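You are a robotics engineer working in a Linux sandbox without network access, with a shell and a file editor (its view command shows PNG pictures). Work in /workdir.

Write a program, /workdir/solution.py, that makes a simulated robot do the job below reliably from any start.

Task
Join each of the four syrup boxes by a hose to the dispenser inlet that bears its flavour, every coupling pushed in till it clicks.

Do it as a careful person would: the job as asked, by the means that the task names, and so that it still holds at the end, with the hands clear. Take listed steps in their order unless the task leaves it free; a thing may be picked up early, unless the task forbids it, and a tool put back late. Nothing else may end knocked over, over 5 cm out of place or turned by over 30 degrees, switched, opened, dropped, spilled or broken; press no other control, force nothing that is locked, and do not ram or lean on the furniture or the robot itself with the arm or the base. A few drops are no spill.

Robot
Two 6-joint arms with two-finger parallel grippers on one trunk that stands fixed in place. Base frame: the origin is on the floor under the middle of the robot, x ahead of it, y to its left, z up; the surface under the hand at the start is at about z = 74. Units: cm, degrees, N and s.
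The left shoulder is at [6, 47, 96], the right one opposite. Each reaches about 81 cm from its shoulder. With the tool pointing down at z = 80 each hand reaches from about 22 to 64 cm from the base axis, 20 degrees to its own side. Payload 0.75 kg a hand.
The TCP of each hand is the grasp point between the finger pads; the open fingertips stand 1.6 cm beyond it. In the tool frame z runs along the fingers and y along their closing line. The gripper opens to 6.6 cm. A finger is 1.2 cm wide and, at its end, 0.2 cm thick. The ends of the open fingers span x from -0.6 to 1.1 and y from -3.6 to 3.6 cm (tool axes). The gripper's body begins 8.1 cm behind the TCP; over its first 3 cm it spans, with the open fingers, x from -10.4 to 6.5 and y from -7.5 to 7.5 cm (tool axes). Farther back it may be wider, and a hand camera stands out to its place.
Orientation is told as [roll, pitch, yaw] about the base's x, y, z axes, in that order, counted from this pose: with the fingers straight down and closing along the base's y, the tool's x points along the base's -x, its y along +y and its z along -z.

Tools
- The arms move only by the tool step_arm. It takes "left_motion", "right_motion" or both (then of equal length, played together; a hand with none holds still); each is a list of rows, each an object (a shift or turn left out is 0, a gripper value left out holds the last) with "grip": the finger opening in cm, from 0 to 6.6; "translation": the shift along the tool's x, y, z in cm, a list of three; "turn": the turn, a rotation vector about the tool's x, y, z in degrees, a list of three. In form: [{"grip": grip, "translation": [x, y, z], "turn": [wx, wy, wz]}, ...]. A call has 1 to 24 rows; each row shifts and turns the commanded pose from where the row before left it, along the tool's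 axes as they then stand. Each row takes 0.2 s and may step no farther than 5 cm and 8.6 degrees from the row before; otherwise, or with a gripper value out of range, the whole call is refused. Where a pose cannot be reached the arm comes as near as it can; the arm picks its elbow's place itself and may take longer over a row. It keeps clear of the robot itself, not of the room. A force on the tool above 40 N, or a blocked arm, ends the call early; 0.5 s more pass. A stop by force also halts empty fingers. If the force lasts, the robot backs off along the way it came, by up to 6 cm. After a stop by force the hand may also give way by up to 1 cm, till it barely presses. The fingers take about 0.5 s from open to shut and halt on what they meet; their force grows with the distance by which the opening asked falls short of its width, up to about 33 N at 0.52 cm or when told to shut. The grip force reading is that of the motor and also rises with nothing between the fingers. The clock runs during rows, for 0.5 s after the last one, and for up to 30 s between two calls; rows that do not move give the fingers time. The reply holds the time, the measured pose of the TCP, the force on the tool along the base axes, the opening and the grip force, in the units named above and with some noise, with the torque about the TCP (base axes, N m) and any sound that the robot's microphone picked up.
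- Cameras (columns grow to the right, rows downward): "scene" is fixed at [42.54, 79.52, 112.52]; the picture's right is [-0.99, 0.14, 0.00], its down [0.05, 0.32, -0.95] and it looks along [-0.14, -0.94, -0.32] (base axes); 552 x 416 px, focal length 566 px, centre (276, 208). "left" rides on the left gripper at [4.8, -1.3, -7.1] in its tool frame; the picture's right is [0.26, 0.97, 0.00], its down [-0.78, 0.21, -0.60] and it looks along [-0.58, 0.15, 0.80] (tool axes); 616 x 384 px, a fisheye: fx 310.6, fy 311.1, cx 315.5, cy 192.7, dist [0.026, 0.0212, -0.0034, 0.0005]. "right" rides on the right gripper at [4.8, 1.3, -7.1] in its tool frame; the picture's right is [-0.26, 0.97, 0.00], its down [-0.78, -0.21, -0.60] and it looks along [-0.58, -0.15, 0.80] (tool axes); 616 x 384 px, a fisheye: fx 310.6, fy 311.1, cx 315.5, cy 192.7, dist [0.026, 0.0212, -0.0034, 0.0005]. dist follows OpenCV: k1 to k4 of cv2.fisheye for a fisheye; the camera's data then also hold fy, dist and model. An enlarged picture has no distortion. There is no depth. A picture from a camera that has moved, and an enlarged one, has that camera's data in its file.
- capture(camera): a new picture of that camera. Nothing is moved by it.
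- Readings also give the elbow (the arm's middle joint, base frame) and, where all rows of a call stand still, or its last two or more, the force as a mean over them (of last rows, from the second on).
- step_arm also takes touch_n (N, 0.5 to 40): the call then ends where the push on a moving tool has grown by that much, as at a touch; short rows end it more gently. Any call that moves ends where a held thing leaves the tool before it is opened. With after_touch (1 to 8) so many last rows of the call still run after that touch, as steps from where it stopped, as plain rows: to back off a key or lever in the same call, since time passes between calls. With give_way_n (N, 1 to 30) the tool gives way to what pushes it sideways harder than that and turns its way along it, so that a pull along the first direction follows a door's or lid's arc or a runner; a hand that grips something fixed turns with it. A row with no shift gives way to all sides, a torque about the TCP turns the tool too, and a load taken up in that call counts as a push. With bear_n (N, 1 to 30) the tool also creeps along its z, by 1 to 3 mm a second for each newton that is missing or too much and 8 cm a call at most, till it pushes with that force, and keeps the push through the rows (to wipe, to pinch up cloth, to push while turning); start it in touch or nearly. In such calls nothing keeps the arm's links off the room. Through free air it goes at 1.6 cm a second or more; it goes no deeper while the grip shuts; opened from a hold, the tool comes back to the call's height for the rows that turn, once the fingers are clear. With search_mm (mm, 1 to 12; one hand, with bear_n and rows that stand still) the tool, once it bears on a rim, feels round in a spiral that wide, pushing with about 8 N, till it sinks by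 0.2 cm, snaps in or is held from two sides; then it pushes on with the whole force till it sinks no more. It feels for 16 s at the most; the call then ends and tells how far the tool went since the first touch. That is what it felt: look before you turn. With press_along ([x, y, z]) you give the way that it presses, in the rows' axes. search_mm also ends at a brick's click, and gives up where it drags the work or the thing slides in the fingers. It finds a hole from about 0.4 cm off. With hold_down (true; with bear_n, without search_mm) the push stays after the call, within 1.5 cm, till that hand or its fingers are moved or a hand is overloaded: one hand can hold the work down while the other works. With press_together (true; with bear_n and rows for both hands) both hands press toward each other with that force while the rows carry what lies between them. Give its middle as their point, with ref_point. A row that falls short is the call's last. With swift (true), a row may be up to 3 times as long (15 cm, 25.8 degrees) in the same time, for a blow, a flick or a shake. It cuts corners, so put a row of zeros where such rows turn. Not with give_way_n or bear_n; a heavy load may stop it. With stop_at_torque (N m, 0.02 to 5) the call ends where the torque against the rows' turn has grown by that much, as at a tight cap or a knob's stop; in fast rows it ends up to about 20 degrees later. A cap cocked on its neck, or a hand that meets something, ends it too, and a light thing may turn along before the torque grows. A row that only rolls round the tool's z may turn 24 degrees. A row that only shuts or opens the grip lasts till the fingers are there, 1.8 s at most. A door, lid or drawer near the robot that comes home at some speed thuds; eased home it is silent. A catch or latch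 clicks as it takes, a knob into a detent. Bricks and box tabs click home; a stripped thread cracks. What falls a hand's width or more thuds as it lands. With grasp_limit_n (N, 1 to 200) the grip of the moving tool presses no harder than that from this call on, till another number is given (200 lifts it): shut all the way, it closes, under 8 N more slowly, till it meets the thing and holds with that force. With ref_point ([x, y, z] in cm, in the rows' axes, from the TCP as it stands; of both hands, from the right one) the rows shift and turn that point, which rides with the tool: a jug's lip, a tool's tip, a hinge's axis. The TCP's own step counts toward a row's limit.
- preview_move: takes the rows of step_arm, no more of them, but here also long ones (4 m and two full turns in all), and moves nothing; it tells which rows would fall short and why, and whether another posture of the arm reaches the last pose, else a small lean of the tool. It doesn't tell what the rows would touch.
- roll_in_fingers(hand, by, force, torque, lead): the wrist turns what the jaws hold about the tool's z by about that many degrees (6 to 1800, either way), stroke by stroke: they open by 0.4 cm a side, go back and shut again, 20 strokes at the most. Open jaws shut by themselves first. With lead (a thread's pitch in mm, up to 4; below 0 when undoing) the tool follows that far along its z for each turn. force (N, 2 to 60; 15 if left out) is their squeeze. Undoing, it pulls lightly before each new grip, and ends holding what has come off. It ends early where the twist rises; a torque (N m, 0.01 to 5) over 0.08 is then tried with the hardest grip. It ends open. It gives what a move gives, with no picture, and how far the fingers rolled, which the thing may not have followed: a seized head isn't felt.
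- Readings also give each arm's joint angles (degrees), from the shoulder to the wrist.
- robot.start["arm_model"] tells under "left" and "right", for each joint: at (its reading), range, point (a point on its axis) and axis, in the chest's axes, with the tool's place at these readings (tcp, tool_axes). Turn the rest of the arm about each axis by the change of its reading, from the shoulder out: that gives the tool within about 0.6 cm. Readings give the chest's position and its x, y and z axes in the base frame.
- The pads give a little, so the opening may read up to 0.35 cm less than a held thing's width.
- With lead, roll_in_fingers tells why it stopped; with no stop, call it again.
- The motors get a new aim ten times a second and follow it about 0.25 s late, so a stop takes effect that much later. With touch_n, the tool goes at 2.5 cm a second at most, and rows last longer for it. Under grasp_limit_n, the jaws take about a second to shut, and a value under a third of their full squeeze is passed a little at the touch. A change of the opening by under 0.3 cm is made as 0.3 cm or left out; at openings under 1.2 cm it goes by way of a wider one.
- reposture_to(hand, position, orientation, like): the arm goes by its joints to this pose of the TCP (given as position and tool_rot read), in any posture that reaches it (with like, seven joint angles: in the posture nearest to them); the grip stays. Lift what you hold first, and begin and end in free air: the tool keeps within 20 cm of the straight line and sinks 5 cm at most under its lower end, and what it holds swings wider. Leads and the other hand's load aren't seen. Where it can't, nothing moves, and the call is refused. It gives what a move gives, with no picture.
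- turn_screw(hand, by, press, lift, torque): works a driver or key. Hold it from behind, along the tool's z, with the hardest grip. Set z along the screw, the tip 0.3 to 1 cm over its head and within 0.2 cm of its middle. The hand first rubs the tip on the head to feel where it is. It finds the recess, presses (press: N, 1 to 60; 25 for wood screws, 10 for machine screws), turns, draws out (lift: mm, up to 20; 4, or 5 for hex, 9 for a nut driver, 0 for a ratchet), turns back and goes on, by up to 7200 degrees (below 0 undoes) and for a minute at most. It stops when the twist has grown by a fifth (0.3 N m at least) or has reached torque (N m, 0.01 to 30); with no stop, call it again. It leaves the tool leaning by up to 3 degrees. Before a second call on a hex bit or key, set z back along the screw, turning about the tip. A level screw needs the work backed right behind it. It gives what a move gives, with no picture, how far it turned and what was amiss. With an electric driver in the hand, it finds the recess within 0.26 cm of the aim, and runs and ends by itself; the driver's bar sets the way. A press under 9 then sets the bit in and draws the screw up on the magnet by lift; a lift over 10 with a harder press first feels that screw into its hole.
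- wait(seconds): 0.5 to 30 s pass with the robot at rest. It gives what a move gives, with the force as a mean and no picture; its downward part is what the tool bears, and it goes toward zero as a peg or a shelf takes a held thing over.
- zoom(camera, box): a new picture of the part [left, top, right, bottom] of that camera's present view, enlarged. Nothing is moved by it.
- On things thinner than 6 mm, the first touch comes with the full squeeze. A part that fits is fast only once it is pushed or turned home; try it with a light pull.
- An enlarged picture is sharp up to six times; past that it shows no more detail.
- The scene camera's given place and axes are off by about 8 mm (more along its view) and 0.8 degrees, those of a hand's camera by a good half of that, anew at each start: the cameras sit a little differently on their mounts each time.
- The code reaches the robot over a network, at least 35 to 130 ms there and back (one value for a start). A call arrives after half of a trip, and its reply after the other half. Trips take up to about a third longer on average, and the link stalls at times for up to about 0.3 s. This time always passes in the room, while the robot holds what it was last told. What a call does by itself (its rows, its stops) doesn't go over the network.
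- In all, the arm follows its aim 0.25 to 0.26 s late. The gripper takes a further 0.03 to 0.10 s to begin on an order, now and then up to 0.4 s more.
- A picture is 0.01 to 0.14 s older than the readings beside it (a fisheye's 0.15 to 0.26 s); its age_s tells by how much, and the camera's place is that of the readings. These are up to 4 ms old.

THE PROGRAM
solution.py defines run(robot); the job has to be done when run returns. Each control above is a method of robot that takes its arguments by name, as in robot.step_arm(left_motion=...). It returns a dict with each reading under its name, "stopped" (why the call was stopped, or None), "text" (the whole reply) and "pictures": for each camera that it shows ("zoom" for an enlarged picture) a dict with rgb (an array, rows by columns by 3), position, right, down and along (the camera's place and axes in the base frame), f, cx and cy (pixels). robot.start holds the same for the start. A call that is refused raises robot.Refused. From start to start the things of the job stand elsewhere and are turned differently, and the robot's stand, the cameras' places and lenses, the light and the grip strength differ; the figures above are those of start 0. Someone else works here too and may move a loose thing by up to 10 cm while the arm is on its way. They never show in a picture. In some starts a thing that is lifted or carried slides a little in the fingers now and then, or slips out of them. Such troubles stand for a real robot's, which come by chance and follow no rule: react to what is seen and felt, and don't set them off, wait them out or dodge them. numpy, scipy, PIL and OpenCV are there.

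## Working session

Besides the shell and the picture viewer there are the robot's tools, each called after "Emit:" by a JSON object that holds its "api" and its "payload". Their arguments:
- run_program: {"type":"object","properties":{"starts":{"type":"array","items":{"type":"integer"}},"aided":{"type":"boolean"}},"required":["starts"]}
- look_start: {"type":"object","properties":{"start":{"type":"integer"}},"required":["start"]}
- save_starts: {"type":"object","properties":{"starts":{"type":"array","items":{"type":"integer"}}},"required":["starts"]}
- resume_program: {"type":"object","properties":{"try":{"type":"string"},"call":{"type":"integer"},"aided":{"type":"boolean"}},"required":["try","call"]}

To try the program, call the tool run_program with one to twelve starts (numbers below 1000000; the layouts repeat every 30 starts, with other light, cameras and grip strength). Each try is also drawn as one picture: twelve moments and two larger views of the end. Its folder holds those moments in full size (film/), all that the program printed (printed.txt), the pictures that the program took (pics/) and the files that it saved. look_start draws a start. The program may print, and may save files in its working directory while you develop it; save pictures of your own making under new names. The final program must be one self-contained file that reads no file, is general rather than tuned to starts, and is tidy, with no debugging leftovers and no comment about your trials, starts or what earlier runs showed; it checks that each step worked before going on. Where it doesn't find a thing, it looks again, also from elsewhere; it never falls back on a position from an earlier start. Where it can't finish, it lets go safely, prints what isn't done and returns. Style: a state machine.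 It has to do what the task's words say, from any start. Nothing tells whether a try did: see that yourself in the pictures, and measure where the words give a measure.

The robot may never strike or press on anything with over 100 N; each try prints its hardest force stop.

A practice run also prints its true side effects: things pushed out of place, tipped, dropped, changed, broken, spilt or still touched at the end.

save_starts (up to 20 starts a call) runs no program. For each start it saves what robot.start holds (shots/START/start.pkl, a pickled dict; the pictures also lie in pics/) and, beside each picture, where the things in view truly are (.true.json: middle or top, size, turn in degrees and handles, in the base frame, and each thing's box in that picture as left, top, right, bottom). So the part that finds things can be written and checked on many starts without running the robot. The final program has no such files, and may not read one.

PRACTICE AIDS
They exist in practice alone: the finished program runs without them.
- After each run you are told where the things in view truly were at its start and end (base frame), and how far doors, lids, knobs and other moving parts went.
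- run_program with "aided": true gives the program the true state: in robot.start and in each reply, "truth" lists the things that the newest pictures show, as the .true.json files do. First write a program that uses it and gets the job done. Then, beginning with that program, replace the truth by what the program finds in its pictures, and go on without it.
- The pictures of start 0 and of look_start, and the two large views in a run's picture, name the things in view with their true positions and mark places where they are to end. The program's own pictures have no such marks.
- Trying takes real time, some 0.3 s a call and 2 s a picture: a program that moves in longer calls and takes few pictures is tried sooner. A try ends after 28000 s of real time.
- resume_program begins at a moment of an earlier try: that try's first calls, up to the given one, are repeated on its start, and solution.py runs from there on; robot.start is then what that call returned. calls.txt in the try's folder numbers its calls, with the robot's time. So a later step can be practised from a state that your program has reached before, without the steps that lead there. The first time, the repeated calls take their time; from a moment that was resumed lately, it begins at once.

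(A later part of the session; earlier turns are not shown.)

```bash
cd /workdir; sed -n 1,290p dev/parts/e_plan.py
```

```text
# ------------------------------------------------------------------ the survey of one side of the table

def plugged_in(socket):
    """The coupling that sits home in a socket."""
    return Line(socket.at(STEM_LENGTH), -socket.axis)


def middle_of_inlets(sockets):
    return np.mean([line.origin for (_, kind), line in sockets.items() if kind == 'inlet'], 0)


def look_over(arm, middle, attempt):
    """Pictures of the arm's side of the table, all from one spot; each attempt has another."""
    x, y, z = [(31, 19, 109), (34, 24, 108), (28, 15, 107), (28, 24, 110)][attempt % 4]
    spot, pictures = np.array([x, middle + y * arm.side, z]), []
    for pitch in np.radians([-31, -17, -3, 11, 25]):
        axes = turn(-pitch * Y) @ hand_axes(heading(np.radians(-15 * arm.side)), 0)
        arm.travel(Pose(spot - axes @ arm.camera, axes), grip=6.6)
        if not arm.calibrated:
            arm.calibrate_camera()
        pictures.append(arm.picture())
    join_views(pictures)
    return pictures


def socket_map(pictures):
    middle = pictures[0].eye[1]
    return Map(pictures, (35, middle - 46), (72, middle + 46), SOCKET_HEIGHT)


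class Bed(NamedTuple):
    """A place for a loose hose to lie as a U: the middle between its ends, and the direction from there to its bend."""
    ends: np.ndarray
    direction: np.ndarray

    @property
    def bend(self):
        return self.ends + 0.49 * HOSE_LENGTH * self.direction

    def holds(self, hose):
        """How many cm of a hose lie in this bed."""
        along, aside, _ = axes_along(self.direction) @ (hose.path - self.ends).T
        return np.sum((along > -COUPLING_LENGTH) & (along < HOSE_LENGTH / 2) & (np.abs(aside) < 4))


class Survey:
    """The sockets and hoses on one side of the table, from pictures that are turned by a `correction` first."""

    def __init__(self, side, pictures, correction, sockets, plugged):
        self.side, self.pictures, self.sockets, self.keys = side, pictures, sockets, set(plugged)
        self.correction = np.eye(3)
        self.read(correction)

    def read(self, correction):
        self.correction = correction @ self.correction
        for picture in self.pictures:
            picture.axes = picture.axes @ correction.T
        self.sockets, self.seen = track_sockets(socket_map(self.pictures), self.sockets)
        self.dispenser = middle_of_inlets(self.sockets)
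        middle = self.dispenser + [-15, 18 * self.side, 0]
        self.map = HoseMap(self.pictures, middle - [27, 42, 0], middle + [27, 42, 0])
        self.edge, self.traced = self.table_edge(), {}
        self.plugged = {key: plugged_in(self.sockets[key]) for key in self.keys}
        self.obstacles = Obstacles(self.sockets, self.plugged)
        self.map.mark_taken([self.half_from(key) for key in self.keys if self.is_joined(key[0]) and self.in_view(key)])
        self.loose = [coupling for coupling in self.map.couplings(0.42) if self.is_loose(coupling)]
        self.plain = [(coupling, self.certainty(coupling)) for coupling in self.own() if self.certainty(coupling) > 0]

    def amend(self, surveyed, found):
        """Turns the pictures so that a point lies where the hand has found it."""
        self.read(turn_between(unit(surveyed - self.map.eye), unit(np.r_[found[:2], surveyed[2]] - self.map.eye)))

    def is_joined(self, flavour):
        return {(flavour, 'box'), (flavour, 'inlet')} <= self.keys

    def in_view(self, key):
        return abs(self.sockets[key].origin - self.map.eye)[1] < 32

    def half_from(self, key):
        """The half of a joined hose that leaves this socket. The two halves form a V."""
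        ends = np.array([self.plugged[key[0], kind].at(COUPLING_LENGTH) for kind in ('box', 'inlet')])
        bend = ends.mean(0) - np.sqrt(max(0, HOSE_LENGTH ** 2 - np.linalg.norm(ends[0] - ends[1]) ** 2)) / 2 * X
        fronts = self.map.trace(self.plugged[key], HOSE_LENGTH // 2 + 1)
        return path_through(fronts, np.argmin(fronts[-1].costs + 0.05 * ((fronts[-1].points - bend) ** 2 @ LEVEL)))

    def table_edge(self):
        """How far ahead of the robot the table begins."""
        colour = self.map.log - self.map.log[..., 1:2] * [1, 0.85, 1]
        table = np.median(colour[np.abs(self.map.points[..., 0] - self.dispenser[0] + 12) < 8], 0)
        share = (np.linalg.norm(colour - table, axis=2) < 0.15).mean(0)
        return self.map.points[0, np.argmax(share > 0.35), 0]

    def is_loose(self, coupling, beside=None):
        """Whether something that looks like a coupling lies on the table and is none of the plugged ones.

        It may lie right under the plugged one that is named `beside`.
        """
        middle = coupling.at(COUPLING.middle)
        for other in self.plugged.values():
            along, aside, _ = axes_along(other.axis) @ (middle - self.map.image_of(other.at(COUPLING.middle)))
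            in_line = abs(along) < 5 and abs(aside) < 2 and abs(coupling.axis @ other.axis) > 0.8
            if other is not beside and (in_line or np.hypot(along, aside) < 1.5):
                return False
        if self.certainty(coupling) == 0 and self.map.share(self.map.taken, coupling) > 0.6:
            return False
        return self.edge - 2 < middle[0] < self.dispenser[0] + 4

    def empty_sockets(self):
        """The sockets that should hold a coupling but plainly do not."""
        def bare(coupling):
            cells = self.map.image_of(coupling.at(COUPLING.middle)) + grid([-0.5, 0, 0.5], [-0.5, 0, 0.5], [0])[None]
            return self.map.value(self.map.white + ~self.map.clear, cells).max() < 0.15
        return {key for key in self.seen & self.keys if abs(self.sockets[key].origin - self.map.eye)[1] < 24 and bare(self.plugged[key])}

    def certainty(self, coupling):
        """From 0 for what may as well be a crossing of hoses, to 1 for what surely is a coupling."""
        return np.clip((self.map.score(coupling) - 0.6) / 0.3, 0, 1)

    def own(self, hint=None):
        """The likeliest loose couplings that belong to this side, which those do that are near the hint."""
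        alone = sum(self.outward(self.sockets[key].origin) < 0 for key in self.keys if key[1] == 'box') >= 2
        return [coupling for coupling in self.loose if self.outward(coupling.at(8)) > 0
                or (alone and self.certainty(coupling) > 0.3) or (hint and distance(hint.place, coupling) < 7)][:12]

    def hoses_from(self, coupling):
        key = coupling.origin.tobytes()
        if key not in self.traced:
            # A loose hose springs into a narrow U, with its ends side by side.
            loose = coupling.origin[2] < SOCKET_HEIGHT - 1
            self.traced[key] = [hose.dearer(loose * np.clip(0.6 * (distance(coupling, hose.end) - 7), 0, 3))
                                for hose in self.map.follow(coupling, self.edge)
                                if self.is_loose(hose.end, coupling) or hose.path[-1, 0] < self.edge]
        return list(self.traced[key])

    def exposure(self, places):
        """How far places lie within the strip where a coupling may slip off the table or out of the hands' reach."""
        return np.maximum(0, max(self.edge + 6, Arm.TRUNK_FRONT + 11) - places[..., 0])

    def place(self, ahead, outward):
        """The point so far ahead of the table's edge, and so far out from the middle of the dispenser."""
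        return np.array([self.edge + ahead, self.dispenser[1] + self.side * outward, 0])

    def outer_bed(self, hose):
        """Where this hose is to wait for the outer box: outside the plugged ones, and far enough ahead to stay on the table."""
        return Bed(self.place(18, 31), unit(self.side * Y + np.clip(hose.path[:, 0].mean() - self.edge - 18, -4, 2) / 26 * X))

    def inner_bed(self):
        """Where the hose for the inner box is taken from: behind the other, yet with its ends within reach."""
        ends = self.place(max(9, Arm.TRUNK_FRONT + 14.5 - self.edge), 12)
        return Bed(ends, unit(self.place(8, 38) - ends))

    def is_parked(self, hose):
        """Whether a loose hose lies well enough in the outer bed."""
        return self.outward(hose.path).min() > 26 and hose.path[:, 0].mean() > self.edge + 11

    def is_slipping(self, hose):
        """Whether so much of a loose hose hangs over the edge that it will not stay."""
        return np.mean(hose.path[:, 0] < self.edge) > 0.25

    def seclusion(self, hose):
        """How far a loose hose lies toward the place for parking."""
        return np.mean(hose.path[:, 0] - self.edge + 0.7 * self.outward(hose.path))

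    def outward(self, points):
        """How far points lie out from the middle of the dispenser, toward this side."""
        return self.side * (points[..., 1] - self.dispenser[1])

    def unlikeness(self, coupling):
        return UNLIKENESS * (1 - self.map.score(coupling))

    def first_ends(self, spare_hose):
        """The hoses whose ends may go to a box, the best first.

        Of two hoses the rear one goes first, since the other would sweep it off the table. A hose is best taken by the end
        from which it will curve toward the inlets without a loop, unless that leaves its other end near the table's edge.
        """
        ends = []
        for coupling in self.own():
            stub = untraced(coupling)
            hose = min(self.hoses_from(coupling) + [stub._replace(path=stub.path[::-1])], key=lambda hose: hose.cost)
            steps = np.diff(hose.path, axis=0)
            curve = self.side * np.cross(steps[:-1], steps[1:])[:, 2].sum()
            cost = (1 - 0.7 * self.certainty(coupling)) * (hose.cost + self.unlikeness(coupling)) + 2 * np.clip(1 - curve, 0, 2)
            near, far = coupling.at(COUPLING.middle), hose.end.at(COUPLING.middle)
            cost += min(2 * self.exposure(far - 6 * X), 20) * (far[0] < near[0]) + spare_hose * 1.2 * self.seclusion(hose)
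            ends.append(Hose(hose.end, hose.path[::-1], coupling, cost))
        return best_for_each_end(ends)[:4]

    def left_over(self, *used):
        """What it costs to leave the other plain couplings of this side unaccounted for."""
        return 12 * sum(certainty for coupling, certainty in self.plain if not any(same_coupling(coupling, end) for end in used))

    def second_hoses(self, hose):
        """The ways that another, loose hose may run besides this one."""
        return [way.dearer(self.unlikeness(way.start) + 0.5 * (cdist(way.path, hose.path).min(1) < 0.6).sum()
                           + self.left_over(hose.start, hose.end, way.start, way.end))
                for coupling in self.own() for way in self.hoses_from(coupling)
                if not (same_coupling(way.start, hose.end) or same_coupling(way.end, hose.end))]

    def loose_pairs(self):
        """The ways that two loose hoses may run, the likeliest first: their cost, the rear hose and the front one."""
        pairs = [(hose.cost + self.unlikeness(hose.start) + other.cost, *sorted((hose, other), key=self.seclusion))
                 for coupling in self.own() for hose in self.hoses_from(coupling) for other in self.second_hoses(hose)]
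        return sorted(pairs, key=lambda pair: pair[0])

    def far_ends(self, key, hint, spare_hose):
        """The ways that the hose may run that is plugged in here, the likeliest first.

        A way costs what it costs by itself, plus the best account of the couplings that are then left over.
        """
        ends = []
        for hose in self.hoses_from(self.plugged[key]) + [untraced(end).dearer(self.unlikeness(end)) for end in self.own(hint)]:
            accounts = [way.cost for way in self.second_hoses(hose)] if spare_hose else []
            hose = hose.dearer(min(accounts + [UNTRACED * spare_hose + self.left_over(hose.end)]))
            hose = hose._replace(end=next((coupling for coupling in self.loose if same_coupling(coupling, hose.end)), hose.end))
            ends.append(hose.dearer(-hint.weight * np.exp(-(distance(hint.place, hose.end) / 6) ** 2) if hint else 0))
        return best_for_each_end(ends)


def best_for_each_end(hoses):
    hoses = sorted(hoses, key=lambda hose: hose.cost)
    return [hose for i, hose in enumerate(hoses) if not any(same_coupling(hose.end, other.end) for other in hoses[:i])]


class Hint(NamedTuple):
    """Where the free end of a hose was last known to lie, and how much that counts."""
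    place: Line
    weight: float


SURE = 20


def distance(a, b):
    """How far two couplings lie apart."""
    return np.linalg.norm((a.at(COUPLING.middle) - b.at(COUPLING.middle))[:2])


# ------------------------------------------------------------------ room for the hand

def hand_points(opening):
    """Points all over the hand and between its fingers, in the tool's axes."""
    fingers = [(x, side * (opening / 2 + y), z) for share in np.linspace(0, 1, 9) for side in (1, 0, -1)
               for x, y, z in [(-0.2 - 2.1 * share, 0.2 + 2.8 * share, 1.67 - 7.2 * share),
                               (0.8 + 1.9 * share, 0.2 + 2.8 * share, 1.67 - 7.2 * share)]]
    return np.concatenate([fingers, HAND_BODY])


class Obstacles:
    """The boxes, the dispenser, the sockets and the plugged hoses' ends, as upright blocks along the sockets' axes."""
    # From, to (along the axis), half the width, and the height of the top above the table.
    SPOUT, PLUG = (0, SOCKET_LENGTH, 1.4, 5.7), (STEM_LENGTH - COUPLING_LENGTH - 5, 0, 0.9, 5.1)
    BODIES = {'box': [(SOCKET_LENGTH, 24, 5.5, 11.5)], 'inlet': [(SOCKET_LENGTH, 24, 4, 8.5), (7, 24, 4, 30)]}

    def __init__(self, sockets, plugged):
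        blocks = [(key, size) for key in sockets for size in [self.SPOUT] + self.BODIES[key[1]] + [self.PLUG] * (key in plugged)]
        self.spouts = [key if size is self.SPOUT else None for key, size in blocks]
        self.first, self.last, self.half_width, self.top = np.array([size for _, size in blocks]).T
        self.frames = np.array([axes_along(sockets[key].axis)[:2] for key, _ in blocks])
        self.origins = np.array([sockets[key].origin for key, _ in blocks])

    def clearance(self, points, but=None):
        """The least distance of the points from the blocks; the spout `but` does not count."""
        along, aside = np.einsum('pbk,bik->ipb', points[:, None] - self.origins, self.frames)
        beyond = np.array([np.maximum(self.first - along, along - self.last), np.abs(aside) - self.half_width,
                           points[:, 2:] - TABLE - self.top])
        distances = np.linalg.norm(np.maximum(beyond, 0), axis=0) + np.minimum(beyond.max(0), 0)
        return distances[:, [but is None or key != but for key in self.spouts]].min()

    def hand_clearance(self, pose, opening, but=None):
        return self.clearance(pose.to_base(hand_points(opening)), but)


# ------------------------------------------------------------------ planning

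class Grasp(NamedTuple):
    """How the fingers take a lying coupling: `place` cm from its tip, facing its tip or else `backward`.

    A stretch of hose is taken like a coupling that would lie in its place.
    """
    place: float = 3.3
    tilt: float = 25
    roll: float = 0
    opening: float = 3.4
    backward: bool = False
    on_hose: bool = False
    deeper: float = 0

    def upward(self, coupling):
```

```bash
cd /workdir; sed -n 290,550p dev/parts/e_plan.py
```

```text
    def upward(self, coupling):
        return -hand_axes(coupling.axis if self.backward else -coupling.axis, 0, self.roll)[:, 2]

    def pose(self, coupling):
        """Where the TCP is when the lower fingertip just reaches the surface that the coupling lies on."""
        tilt, roll = np.radians([self.tilt, self.roll])
        height = 1.67 * np.cos(tilt) + 0.3 * np.sin(tilt) + 0.5 * abs(np.sin(tilt))
        height += ((self.opening / 2 + 0.2) * abs(np.sin(roll)) - 0.9) / np.cos(roll) - self.deeper
        return Pose(coupling.at(self.place) + height * self.upward(coupling),
                    hand_axes(coupling.axis if self.backward else -coupling.axis, self.tilt, self.roll))

    def clutter(self, area, coupling):
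        """How white the map is where the fingertips come down."""
        ahead = 0.012 * self.tilt * (1 if self.backward else -1)
        length, inner = (1.8, 0.95) if self.on_hose else (0.8, 1.45)
        lengths, widths = np.linspace(-length, length, 5) + self.place + ahead, np.linspace(inner, self.opening / 2 + 0.6, 4)
        zones = [coupling.origin + grid(lengths, side * widths, [0]) @ axes_along(coupling.axis) for side in (1, -1)]
        # Fingers that are hardly open wedge themselves in beside the coupling.
        return area.value(area.white, np.array(zones)).mean(1).sum() * (3 if self.on_hose else 0.5 if self.opening < 2.3 else 1)

    def awkwardness(self):
        if self.on_hose:
            return self.tilt / 20 + (self.roll / 8) ** 2 + 3.4 - self.opening
        return (2 * abs(self.place - 3.3) ** 0.5 + abs(self.tilt - 25) / 15 + (self.roll / 11) ** 2
                + 2.5 * (3.4 - self.opening) + 2 * self.backward)


ROLLS = (0, 10, -10, 18, -18)
PLUGGING_GRASPS = [Grasp(*values) for values in itertools.product((3.3, 2.9, 3.9), (25, 35), ROLLS, (3.4, 2.7, 2.2))]
SHIFTING_GRASPS = [Grasp(*values) for values in itertools.product((3.3, 2.2, 4.1), (25, 0), ROLLS, (3.4, 2.7, 2.2), (False, True))]
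SHIFTING_GRASPS += [Grasp(3.3, tilt, roll, 2.5) for tilt in (25, 0) for roll in (27, -27)]
TUGGING_GRASPS = [Grasp(3.1, *values, True) for values in itertools.product((0, 20), (0, 10, -10), (3, 2.2), (False, True))]
TWIST = 8


def backed_off(pose, distance):
    return pose.shifted(pose.axes @ [0.2 * distance, 0, -distance])


def best_grasp(arm, survey, coupling, grasps, failures):
    """The cost and the best of these grasps, or None; those like one that has failed here cost more."""
    failed = [grasp for place, grasp in failures if distance(place, coupling) < 3]
    costs = [grasp.awkwardness() + 10 * grasp.clutter(survey.map, coupling)
             + sum(3 + 2 * (grasp.place == other.place) + 2 * (grasp.opening == other.opening) for other in failed) for grasp in grasps]
    best = None
    for cost, grasp in sorted(zip(costs, grasps)):
        if best and cost > best[0]:
            break
        pose = grasp.pose(coupling)
        poses = [pose, backed_off(pose, 5), backed_off(pose, 5).raised_to(CARRY_HEIGHT)]
        if all(arm.reaches(each, spare=1.5) for each in poses):
            clearance = min(survey.obstacles.hand_clearance(each, grasp.opening) for each in poses)
            cost += 2 * max(0, 2 - clearance) ** 2
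            if clearance > 0.4 and (best is None or cost < best[0]):
                best = cost, grasp
    return best


def tilt_of(held):
    """By how many degrees the hand leans back when the coupling that it holds is level."""
    return np.degrees(np.arctan2(-held.axis[2], held.axis[0]))


def plugging_pose(held, socket, gap, roll):
    """The pose that puts the tip of a coupling, held as given, `gap` before a socket."""
    axes = hand_axes(socket.axis, tilt_of(held), roll)
    axes = turn_between(axes @ -held.axis, socket.axis) @ axes
    return Pose(socket.at(-gap) - axes @ held.origin, axes)


def plugging_roll(arm, survey, key, socket, held, spare):
    """The cost and the best roll of the hand for plugging, or None. `socket` is where the arm will find the socket."""
    options = []
    for roll in np.arange(-20, 36, 2.5) * -arm.side:
        twists = [plugging_pose(held, socket, -STEM_LENGTH - 0.4, roll + twist) for twist in (TWIST, -TWIST)]
        if all(arm.reaches(pose, spare) for pose in twists + [plugging_pose(held, socket, 5, roll)]):
            surveyed = [plugging_pose(held, survey.sockets[key], -STEM_LENGTH, roll + twist) for twist in (TWIST, -TWIST)]
            clearance = min(survey.obstacles.hand_clearance(pose, 2.2, but=key) for pose in surveyed)
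            stretch = max(map(arm.stretch, twists))
            cost = (roll / 18) ** 2 + 2 * max(0, 1.5 - clearance) ** 2 + 0.1 * max(0, stretch + 4 - arm.REACH) ** 2
            options += [(cost, roll)] * int(clearance > 0.3 * spare - 0.3)
    return min(options, default=None)


def nominal_hold(tilt):
    coupling = Line(np.zeros(3), -X)
    return coupling.to_tool(Grasp(tilt=tilt).pose(coupling))


def is_ready(taker, place):
    """Whether a hand can take a coupling that lies here in the way that plugging calls for."""
    return any(taker.reaches(pose, spare=1.5) and taker.reaches(backed_off(pose, 5).raised_to(CARRY_HEIGHT), spare=1.5)
               for pose in (Grasp(roll=roll).pose(place) for roll in ROLLS[:3]))


def resting_places(survey, taker, spare, before, anchor):
    """Where a coupling may be laid down, the best first and with the cost of each: in the open, away from where it
    lay `before`, and where `taker` reaches it with some to `spare`.

    A hose that is let go takes the shape of a V. Its ends point away from the V's bend, which should stay on the table.
    `anchor` is the coupling at the far end of the hose, if that is plugged in.
    """
    leg = 0.48 * HOSE_LENGTH
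    rears = grid(np.arange(survey.edge + 5, survey.dispenser[0] - 10, 1.2),
                 survey.dispenser[1] + survey.side * np.arange(-18, 50, 1.2), [TABLE + 0.9])
    start = (before if anchor is None else anchor).at(COUPLING_LENGTH) * LEVEL + (TABLE + 0.9) * UP
    bends = start + leg * unit((before if anchor is None else anchor).axis * LEVEL)
    for _ in range(30):
        bends = bends if anchor is None else start + leg * unit(bends - start)
        bends = rears + leg * unit(bends - rears)
    # A loop in the bend turns the free end farther from the plugged one.
    loop = 0 if anchor is None else 0.25 * np.clip((rears - start)[:, 1:2] / 10, -1, 1)
    axes = unit(bends - rears + loop * np.cross(UP, bends - rears))
    middles = rears - (COUPLING_LENGTH - COUPLING.middle) * axes
    costs = 1.2 * survey.map.crowding(middles, axes) + 0.3 * np.maximum(0, survey.edge - bends[:, 0]) ** 2
    costs += 0.05 * np.abs(np.linalg.norm((middles - before.at(COUPLING.middle)) * LEVEL, axis=1) - 8)
    costs += 2 * survey.exposure(middles - X) + 0.15 * survey.exposure(middles - 8 * X)
    if anchor is not None:
        costs += np.maximum(0, np.linalg.norm(rears - start, axis=1) - 1.6 * leg) ** 2
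    # A coupling that is let go swings a little; the hand may lean toward its shoulder.
    swings = [axes @ turn(swing * UP) for swing in np.radians([-14, 14])]
    wrists = [[middles + along * swung + aside * np.cross(UP, swung) + above * UP
               for roll in (15, -15) for along, aside, above in [Grasp(roll=roll).pose(lying(0 * X, X)).to_base(taker.wrist) - TABLE * UP]]
              for swung in swings]
    stretches = np.linalg.norm(wrists - taker.shoulder, axis=3).min(1).max(0)
    costs += 0.3 * np.maximum(0, stretches + spare - taker.REACH) ** 2 + 3
    for i in np.argsort(costs)[:250]:
        costs[i] -= 1.5 * sum(is_ready(taker, lying(middles[i] + axes[i], swung[i])) for swung in swings)
    return [(costs[i], lying(middles[i], axes[i])) for i in np.argsort(costs)]


def can_lay(arm, survey, pose):
    return (arm.stretch(pose) < arm.REACH and all(arm.reaches(each, spare=1) for each in (pose, pose.raised_to(CARRY_HEIGHT + 2)))
            and survey.obstacles.hand_clearance(pose, 3.4) > 2.5)


def can_take_again(survey, place):
    return survey.obstacles.hand_clearance(Grasp().pose(place), 3.4) > 2.5


def best_laying(arm, survey, grasp, places):
    """The best of these places where the arm can lay down a coupling that it holds so, and the hand's pose there."""
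    for cost, place in places:
        for roll in ROLLS if can_take_again(survey, place) else ():
            pose = grasp._replace(roll=roll, opening=2.7).pose(place)
            if can_lay(arm, survey, pose):
                note('  rest', cost, place, roll)
                return place, pose
    raise Setback('there is no place to lay the coupling down')


class Tug(NamedTuple):
    """A pull on a stretch of hose along a `way` of poses; the `hint` tells where that should bring a coupling that is sought."""
    cost: float
    arm: Arm
    stretch: Line
    grasp: Grasp
    way: list
    hint: Hint = None


def holds_on(path, indices, arm, survey, failures):
    """Yields where along a path, on which stretch, with which grasp and at what cost the arm can take hold of a hose."""
    for i, backward in itertools.product(indices, (False, True)):
        stretch, area = lying(path[i], unit(path[i - 2] - path[i + 2])), survey.map
        if path[i, 0] > survey.edge and area.share(area.white, stretch) > 0.5 and area.share(area.taken, stretch) < 0.2:
            found = best_grasp(arm, survey, stretch, [grasp for grasp in TUGGING_GRASPS if grasp.backward == backward], failures)
            if found is not None:
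                yield i, stretch, found[1], found[0] + 2 * max(0, survey.edge + 2 - path[i, 0])


def is_passable(arm, survey, poses):
    """Whether the hand can go from pose to pose without touching anything or spinning round."""
    return (all(arm.reaches(pose, spare=1) for pose in poses[1:])
            and np.abs(np.diff([arm.solve(pose) for pose in poses], axis=0)).max() < 2.4
            and min(survey.obstacles.hand_clearance(pose, 1) for pair in zip(poses, poses[1:]) for pose in arm.route(*pair)) > 0.4)


def fetches(hose, arm, survey, places, anchor, failures):
    """Yields ways to take a hose near its end, draw that out from under whatever hinders, and lay it at one of the places."""
    path = hose.path
    apart = [i for i in range(len(path) - 3, 20, -2) if anchor is None or cdist(path[[i]], path[:17]).min() > 1.6]
    for i, stretch, grasp, cost in holds_on(path, apart, arm, survey, failures):
        start, free = grasp.pose(stretch), len(path) - i
        behind, height = COUPLING_LENGTH - COUPLING.middle + min(free, 14), min(4 + 0.7 * free, 20)
        drawn_back = [pose for pose in (start.shifted(back * stretch.axis + 4 * UP) for back in (6, 2)) if arm.reaches(pose, spare=1)]
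        slack = [(place_cost, place) for place_cost, place in places[::2] if anchor is None or 0.88 * i > np.linalg.norm(
            place.at(COUPLING.middle + behind) + height * UP - anchor.at(COUPLING_LENGTH))]
        for place_cost, place in slack[:100]:
            end = grasp._replace(roll=0).pose(place.shifted(behind * place.axis))
            way = drawn_back[:1] + [end.shifted(height * UP - 0.3 * behind * place.axis), end.shifted(0.5 * UP)]
            if can_lay(arm, survey, end) and can_take_again(survey, place) and is_passable(arm, survey, [start] + way):
                yield Tug(hose.cost + cost + place_cost + 0.4 * free, arm, stretch, grasp, way, Hint(place, 3))
                break


class Move(NamedTuple):
    """A loose hose is to be dragged or `lifted` into a bed, past an `other` one."""
    hose: Hose
    bed: Bed
    other: Hose = None
    lifted: bool = False

    @property
    def apex(self):
        path = self.hose.path
        return np.linalg.norm(path - (path[0] + path[-1]) / 2, axis=1).argmax()

    def holds(self, arm, survey, failures):
        """Yields the cost, the stretch and the grasp of the holds that would do.

        The fingers take a leg of the hose's U, since they would flatten the bend. They keep away from the other hose, most of
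        all from where that lies on this one and would ride along.
        """
        path, other = self.hose.path, self.other
        # A hose that is dragged broadside is held nearer its ends, or they would swing back.
        lever = 6 if self.lifted else 8 + 8 * unit(LEVEL * ((self.bed.ends + self.bed.bend) / 2 - path.mean(0)))[0] ** 2
        crossings = survey.map.crossings(path, other.path) if other else []
        for i, stretch, grasp, cost in holds_on(path, range(7, len(path) - 7, 2), arm, survey, failures):
            cost += 0.4 * abs(abs(i - self.apex) - lever)
            cost += sum(lower * (1 - abs(j - HOSE_LENGTH / 2) / 35) * (2 + 8 * np.exp(-((i - at) / 12) ** 2)) for at, j, lower in crossings)
            cost += 2 * max(0, 4 - cdist(other.path, path[[i]]).min()) + 0.15 * self.bed.holds(other) if other else 0
            yield cost, stretch, grasp

    def ways(self, start, survey):
        """Yields the ways on which the hand may go from this pose, the best first.

        A lifted hose is swung aside as it comes down, so that each of its ends lands on its own side.
        """
        bed, apex = self.bed, self.hose.path[self.apex] * LEVEL
        laid = start.turned(turn_between(unit(apex - self.hose.path.mean(0) * LEVEL), bed.direction), apex).shifted(bed.bend - apex)
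        left = axes_along(bed.direction)[1]
        across = left * np.sign(left @ (bed.bend - laid.position))
        for ahead, height in [(0, 34), (0, 29), (2, 32), (-2, 32), (0, 24), (-4, 27), (4, 27)]:
            way = [start.shifted(2.5 * UP)]
            way += [start.shifted((survey.edge + 14 - start.position[0]) * X + height * UP)] * self.lifted
            landing = [(22, 8, height), (17, 8, height - 8), (7, -2, 14)] if self.lifted else [(8, 0, 5)]
            yield way + [laid.shifted(ahead * X - back * bed.direction + aside * across + up * UP)
                         for back, aside, up in landing + [(-2, 0, 4.5), (0, 0, 0.5)]]


def best_removal(moves, arm, survey, failures):
    """The best tug that makes one of these moves, or None."""
    holds = [(*hold, move) for move in moves if len(move.hose.path) > 0.7 * HOSE_LENGTH for hold in move.holds(arm, survey, failures)]
    best = None
    for cost, stretch, grasp, move in sorted(holds, key=lambda hold: hold[0]):
        start = grasp.pose(stretch)
        for rank, way in enumerate(move.ways(start, survey)):
            if best and best.cost <= cost + 0.5 * rank:
                break
            if (min(pose.position[0] for pose in way[1:]) > survey.edge + 2 and can_lay(arm, survey, way[-1])
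                    and is_passable(arm, survey, [start] + way)):
                best = Tug(cost + 0.5 * rank, arm, stretch, grasp, way)
    return best


def cheapest(plans):
    return min(plans, key=lambda plan: plan[0], default=None)
```

```bash
cd /workdir; cat dev/parts/f_hand.py
```

```text
# ------------------------------------------------------------------ handling a coupling

def hover(arm, goal, **options):
    """Goes to a pose by way of the height at which the hand clears the boxes."""
    above = goal.raised_to(CARRY_HEIGHT + 2)
    arm.follow(arm.route(arm.aim, above if arm.reaches(above) else goal) + [goal], **options)


def look_from_above(arm, survey, coupling, grasp):
    """How far off the survey this arm finds a coupling, when it looks from just above it."""
    middle, forward = coupling.at(COUPLING.middle), coupling.axis if grasp.backward else -coupling.axis
    for tilt, roll in sorted(itertools.product((0, 12, 25, 35), (0, 12, -12, 24, -24)), key=np.linalg.norm):
        axes = hand_axes(forward, tilt, roll)
        pose = Pose(middle - axes @ (arm.camera + [-8, 0, 22]), axes).raised_to(CARRY_HEIGHT + 1)
        if arm.reaches(pose, spare=1) and survey.obstacles.hand_clearance(pose, 6.6) > 2.5:
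            break
    else:
        pose = backed_off(grasp.pose(coupling), 5).raised_to(CARRY_HEIGHT)
    hover(arm, pose, grip=6.6)
    area = HoseMap([arm.picture()], middle - 10, middle + 10)
    offset, likeness = area.offset_from(survey.map, middle)
    note('  above', tilt, roll, offset, likeness)
    keep('above', area, coupling, offset)
    if likeness < 0.4:
        raise Setback('the hoses no longer lie as they did')
    return offset


class Covered(Setback):
    """A close look does not show a coupling in the open."""


def see_coupling(arm, guess, roughly):
    """A lying coupling, from a close look at where it is guessed to be, `roughly` or by an earlier look."""
    middle, level = guess.at(COUPLING.middle), unit(guess.axis * LEVEL)
    picture = arm.close_up(arm.picture(), middle, 5 if roughly else 4)
    picture.heighten_colours()
    flat, steep = (axes_near(level, (-12, -6, 0, 6, 12), pitches) for pitches in [(-12, -6, 0, 5, 10, 15), (-18, -8, 0, 12, 20, 28)])
    for sideways, deep, axes in [(1.8, 1.5, flat), (2.8, 2, steep)] if roughly else [(0.6, 0.5, [guess.axis]), (0.8, 1.5, flat)]:
        found, share = locate(picture, COUPLING, guess, shifts_in_view(picture, middle, sideways, deep), axes)
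        note('  lying', found.origin - guess.origin, found.axis, share)
        if share > 0.62 and found.at(COUPLING.middle)[2] < middle[2] + 2.3:
            return found
    raise Covered('the coupling does not lie open where it was')


def see_stretch(arm, guess, roughly):
    """Likewise a stretch of hose."""
    middle, left = guess.at(COUPLING.middle), axes_along(guess.axis)[1]
    area = HoseMap([arm.picture()], middle - 8, middle + 8)
    options = [lying(middle + aside * left, axis) for axis in axes_near(guess.axis, range(-12, 13, 4))
               for aside in np.linspace(-1, 1, 41) * (2 if roughly else 0.8)]
    found = max(options, key=lambda stretch: area.share(area.white, stretch) - 0.1 * distance(stretch, guess))
    note('  stretch', found.at(3.1) - middle, area.share(area.white, found))
    keep('above', area, found, 0)
    if area.share(area.white, found) < 0.5:
        raise Setback('the hose does not lie where it was')
    return found


def approach(arm, survey, coupling, grasp):
    """Brings the open fingers over a surveyed coupling; returns that as the hand finds it."""
    coupling = coupling.shifted(look_from_above(arm, survey, coupling, grasp))
    hover(arm, backed_off(grasp.pose(coupling), 5.5), grip=4.2)
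    return (see_stretch if grasp.on_hose else see_coupling)(arm, coupling, roughly=True)


def descend(arm, goal, upward, lowest):
    """Lowers the fingers in short steps until they touch something or are down; returns their height above the goal."""
    for _ in range(20):
        height = (arm.pose.position - goal.position) @ upward
        note('   down', arm.pose.position - goal.position, arm.force)
        if arm.force @ upward > 7:
            arm.follow([arm.aim.shifted(0.25 * upward)])
            break
        if height < lowest + 0.2:
            break
        arm.correct(goal.shifted(max(lowest, height - (0.55 if height > 0.6 else 0.25)) * upward))
    return height


def take(arm, coupling, grasp):
    """Grips a lying coupling from just above it; returns how it lies in the tool's axes."""
    arm.correct(backed_off(grasp.pose(coupling), 3.2))
    coupling = (see_stretch if grasp.on_hose else see_coupling)(arm, coupling, roughly=False)
    goal, upward = grasp.pose(coupling), grasp.upward(coupling)
    arm.correct(goal.shifted(2.4 * upward), grip=grasp.opening)
    # A hose is so thin that the fingertips have to touch the table.
    if descend(arm, goal, upward, -1.2 if grasp.on_hose else 0) > 0.75:
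        raise Setback('a finger has come down on something')
    arm.grip(0, grasp_limit_n=15 if grasp.on_hose else 200)
    if 1.3 < arm.opening < 1.6 and not grasp.on_hose:
        # Only the ends of the fingers hold the coupling, above its widest part.
        arm.grip(2.3)
        arm.follow([arm.aim.shifted(-0.6 * upward)])
        arm.grip(0)
    note('  opening', arm.opening)
    check_grip(arm, grasp)
    return coupling.to_tool(arm.pose)


def lift(arm, held, grasp):
    lifted = arm.aim.shifted(2 * UP)
    back = 2 * held.to_base(arm.pose).axis + UP
    arm.follow([lifted, lifted.shifted(back), backed_off(lifted, 5).raised_to(CARRY_HEIGHT)], step=2.5)
    check_grip(arm, grasp)


def pull(arm, tug):
    """Draws a gently gripped hose along, step by step. A hose that comes taut drags or pries at the fingers; then the hand goes back."""
    offset = arm.aim.position - tug.grasp.pose(tug.stretch).position
    arm.follow([arm.aim.shifted(UP)], grasp_limit_n=3)
    note('  squeeze', arm.squeeze, arm.opening)
    poses, squeeze, opening, drags = [arm.aim], arm.squeeze, arm.opening, [0]
    for pose in tug.way:
        poses += arm.route(poses[-1], pose.shifted(offset))
    steps = [poses[0]]
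    for pose in poses[1:]:
        steps += divided(steps[-1], pose, 0.5)
    steps = steps[::-4][::-1]
    for count, step in enumerate(steps):
        way = unit(step.position - arm.aim.position + 1e-9)
        arm.follow([step], step=2.5)
        note('   down', arm.squeeze, arm.force @ way, arm.opening)
        keep('pull', arm, count, len(steps))
        drags.append(-arm.force @ way)
        if arm.squeeze > squeeze + 7 or arm.opening > opening + 0.25 or drags[-1] > 16 or min(drags[-2:]) > 11:
            arm.follow(steps[count::-1][:6], step=2.5)
            raise Setback('the hose is caught')
        check_grip(arm, tug.grasp)


def check_grip(arm, grasp):
    least, most = (0.25, 1.2) if grasp.on_hose else (1.45, 2.0)
    if not least < arm.opening < most:
        raise Setback('the fingers do not hold what they should')


def lay_down(arm, goal):
    hover(arm, goal.shifted(3 * UP), step=3)
    arm.correct(goal.shifted(1.5 * UP))
    arm.correct(goal.shifted(0.3 * UP))
    note('  laid', arm.pose.position - goal.position)


def let_go(arm):
    """Opens the fingers a little and draws them off upward."""
    arm.aim = arm.aim if np.linalg.norm(arm.aim.position - arm.pose.position) < 5 else arm.pose
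    arm.grip(np.clip(arm.opening, 3.0, 6.6), grasp_limit_n=200)
    if arm.aim.position[2] < CARRY_HEIGHT:
        clear = backed_off(arm.aim, 5)
        arm.follow([clear, clear.raised_to(CARRY_HEIGHT + 2)], step=2.5)


def see_held(arm, picture, held):
    """The coupling between the fingers, in the tool's axes; where it is not to be made out, it stays as it was `held`."""
    guess = held.to_base(arm.pose)
    coupling, share = refine(picture, COUPLING, guess)
    if share < 0.65:
        shifts = grid(np.arange(-1.4, 1.41, 0.1), np.arange(-0.4, 0.41, 0.1), np.arange(-0.9, 0.91, 0.15))
        pitched = [turn(np.radians(pitch) * arm.pose.axes[:, 1]) @ guess.axis for pitch in range(-30, 31, 5)]
        coupling, share = max((coupling, share), locate(picture, COUPLING, guess, shifts @ axes_along(guess.axis), pitched),
                              key=lambda fit: fit[1])
    coupling = coupling.to_tool(arm.pose)
    note('  held', coupling, share)
    between_fingers = abs(coupling.at(COUPLING.middle)[1]) < 0.35 and abs(coupling.axis[1]) < 0.2
    return coupling if share > LEAST_SHARE and between_fingers else held


def fingertip_view(arm, overview):
    return arm.close_up(overview, overview.eye + 10 * overview.ray((320, 175)), 3.8)


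def search_socket(arm, overview, flavour, guess):
    """The socket of this flavour near the guess, as the overview shows it, or None."""
    middle = guess.at(SOCKET.middle)
    spots = overview.point(np.reshape(colour_spots(overview, flavour, overview.pixels_per_cm(middle), 0.06), (-1, 2)), middle[2])
    for spot in sorted(spots, key=lambda spot: np.linalg.norm(spot - middle))[:2]:
        if np.linalg.norm(spot - middle) < 13:
            socket = fit_socket(arm.close_up(overview, spot, 3.5), flavour, spot, guess.axis, (-16, -8, 0, 8, 16), 2.5)
            note('  spot', spot - middle, socket)
            if socket is not None:
                return socket
    return None


def find_socket(arm, held, flavour, guess, roll):
    """Carries the coupling to above the socket and looks for it; returns the hold and the socket as seen from there."""
    axes = plugging_pose(held, guess, 0, roll).axes
    for sight in ((-4.5, -7, 20), (-4.5, 7, 20), (-10, -9, 24), (-2, 9, 24)):
        pose = Pose(guess.origin - axes @ (arm.camera + np.multiply(sight, [1, -arm.side, 1])), axes).raised_to(CARRY_HEIGHT)
        if arm.reaches(pose):
            arm.travel(pose, step=3.5)
            overview = arm.picture()
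            socket = search_socket(arm, overview, flavour, guess)
            if socket is not None:
                return see_held(arm, fingertip_view(arm, overview), held), socket
    raise Setback('the socket is not to be seen')


class Plugging:
    """Leads a held coupling into a socket by sight, and presses it home."""

    def __init__(self, arm, held, socket, flavour, roll):
        self.arm, self.held, self.socket, self.roll = arm, held, socket, roll
        self.lags, self.twist, self.inside = {}, 0, False
        front, middle = self.pose(4.5), socket.at(SOCKET.middle)
        # A finger may hide the socket.
        for aside in (1.2, 2.4, 0):
            arm.travel(front.shifted(front.axes @ [0, -aside * arm.side, 0] + 0.7 * UP), step=3)
            self.overview = arm.picture()
            self.socket = fit_socket(arm.close_up(self.overview, middle, 3.5), flavour, middle, socket.axis, range(-10, 11, 5), 1.5)
            if self.socket is not None:
                return
        raise Setback('the socket is lost from sight')

    def pose(self, gap, twist=0):
        return plugging_pose(self.held, self.socket, gap, self.roll + twist)

    def tip(self):
        """How deep the tip is in the socket, and how far off its axis."""
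        depth, *aside = axes_along(self.socket.axis) @ (self.arm.pose.to_base(self.held.origin) - self.socket.origin)
        return depth, np.linalg.norm(aside)

    def measure(self, settled):
        """Fits the coupling and, unless that hides it, the socket anew in one picture; a `settled` socket keeps its axis."""
        picture = fingertip_view(self.arm, self.overview)
        self.held = see_held(self.arm, picture, self.held)
        coupling = self.held.to_base(self.arm.pose)
        options = dict(fixed_axis=settled, covered=lambda points: COUPLING.hides(coupling, picture.eye, points))
        fit = refine(picture, SOCKET, self.socket, **options)
        if 0 < fit[1] < 0.7:
            shifts = shifts_in_view(picture, self.socket.at(SOCKET.middle), 0.8, 0.5)
            axes = axes_near(self.socket.axis, (0,) if settled else (-5, 0, 5))
            fit = max(fit, locate(picture, SOCKET, self.socket, shifts, axes, **options), key=lambda fit: fit[1])
        if fit[1] > LEAST_SHARE:
            self.socket = fit[0]
        note('  socket', *fit, 'tip', *self.tip(), np.degrees(axes_along(self.socket.axis) @ -coupling.axis)[1:])

    def rehearse(self):
        """Twists to and fro in free air, to learn how the joints lag either way."""
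        for twist in (-TWIST, TWIST, -TWIST):
            self.arm.follow([self.pose(3, twist)], step=3)
            self.lags[twist] = self.arm.lag()
        self.arm.follow([self.pose(3)], step=3)

    def line_up(self):
        for gap in (2.4, 1.7, 1.1, 0.5, 0.35, 0.25):
            self.arm.correct(self.pose(gap))
            self.measure(settled=gap < 1.5)
            if gap < 1 and self.tip()[1] < 0.1:
                return

    def enter(self):
        """Pushes straight on from before the mouth; returns whether the tip has gone in."""
        arm = self.arm
        arm.correct(self.pose(0.05))
        lag, axis = arm.lag(), self.socket.axis
        for force in (3, 6, 9, 12, 15, 18):
            pose = self.pose(-np.clip(self.tip()[0] + 0.15, 0, STEM_LENGTH))
            arm.follow([arm.pressing(pose, lag, force * axis, self.socket.origin)], step=3)
            note('   straight', force, *self.tip(), np.array(arm.reply[arm.name + '_force']))
            if self.tip()[0] > 0.7 or self.tip()[1] > 0.5:
                break
        self.measure(settled=True)
        return self.tip()[0] > 0.3 and self.tip()[1] < 0.25

    def strokes(self, forces):
        """Presses with these forces in turn while twisting to and fro, which eases the seal; yields after each stroke."""
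        arm = self.arm
        for force, twist in itertools.product(forces, (TWIST, -TWIST, TWIST, -TWIST)):
            gap = -min(self.tip()[0], STEM_LENGTH + 0.3)
            arm.follow([arm.pressing(self.pose(gap, angle), self.lags[twist], force * self.socket.axis, self.socket.origin)
                        for angle in np.linspace(self.twist, twist, 5)], step=3)
            self.twist = twist
            note('   stroke', force, twist, *self.tip(), np.array(arm.reply[arm.name + '_force']), arm.clicks)
            yield

    def ease_off(self):
        arm = self.arm
        arm.follow([arm.pressing(arm.pose, np.mean(list(self.lags.values()), 0), np.zeros(3), self.socket.origin)], step=3)

    def press_home(self):
        """Returns whether the coupling has clicked home; if not, it is out of the socket again."""
        clicks = self.arm.clicks
        self.inside = self.inside or self.enter()
        if self.inside and self.arm.clicks == clicks:
            for _ in self.strokes((12, 14, 16, 18, 20, 22, 24)):
                if self.arm.clicks > clicks or self.tip()[1] > 0.7:
                    break
        if self.arm.clicks > clicks:
            self.ease_off()
            return True
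        self.draw_out()
        return False

    def draw_out(self):
        if self.tip()[0] > 0.3 and not any(self.tip()[0] < 0 for _ in self.strokes((-6, -10, -14, -17, -20))):
            self.ease_off()
            self.inside = True
            raise Setback('the coupling neither clicks nor comes out')
        self.inside = False
        self.arm.follow([self.pose(1.5, self.twist), self.pose(3)], step=2)
        self.twist = 0

    def take_again(self):
        """Lets go of the coupling, which sticks half way in the socket, and grips it anew."""
        arm, grasp = self.arm, Grasp(tilt=np.clip(tilt_of(self.held), 25, 35), roll=self.roll, opening=2.7)
        coupling = Line(self.socket.at(0.8), -self.socket.axis)
        let_go(arm)
        hover(arm, backed_off(grasp.pose(coupling), 5.5), grip=4.2)
        self.inside = False
        coupling = see_coupling(arm, coupling, roughly=True)
        self.held, self.inside, self.twist = take(arm, coupling, grasp._replace(deeper=0.5)), True, 0
        self.socket = self.socket.shifted(self.held.to_base(arm.pose).at(0.8) - self.socket.origin)
        self.measure(settled=True)
```

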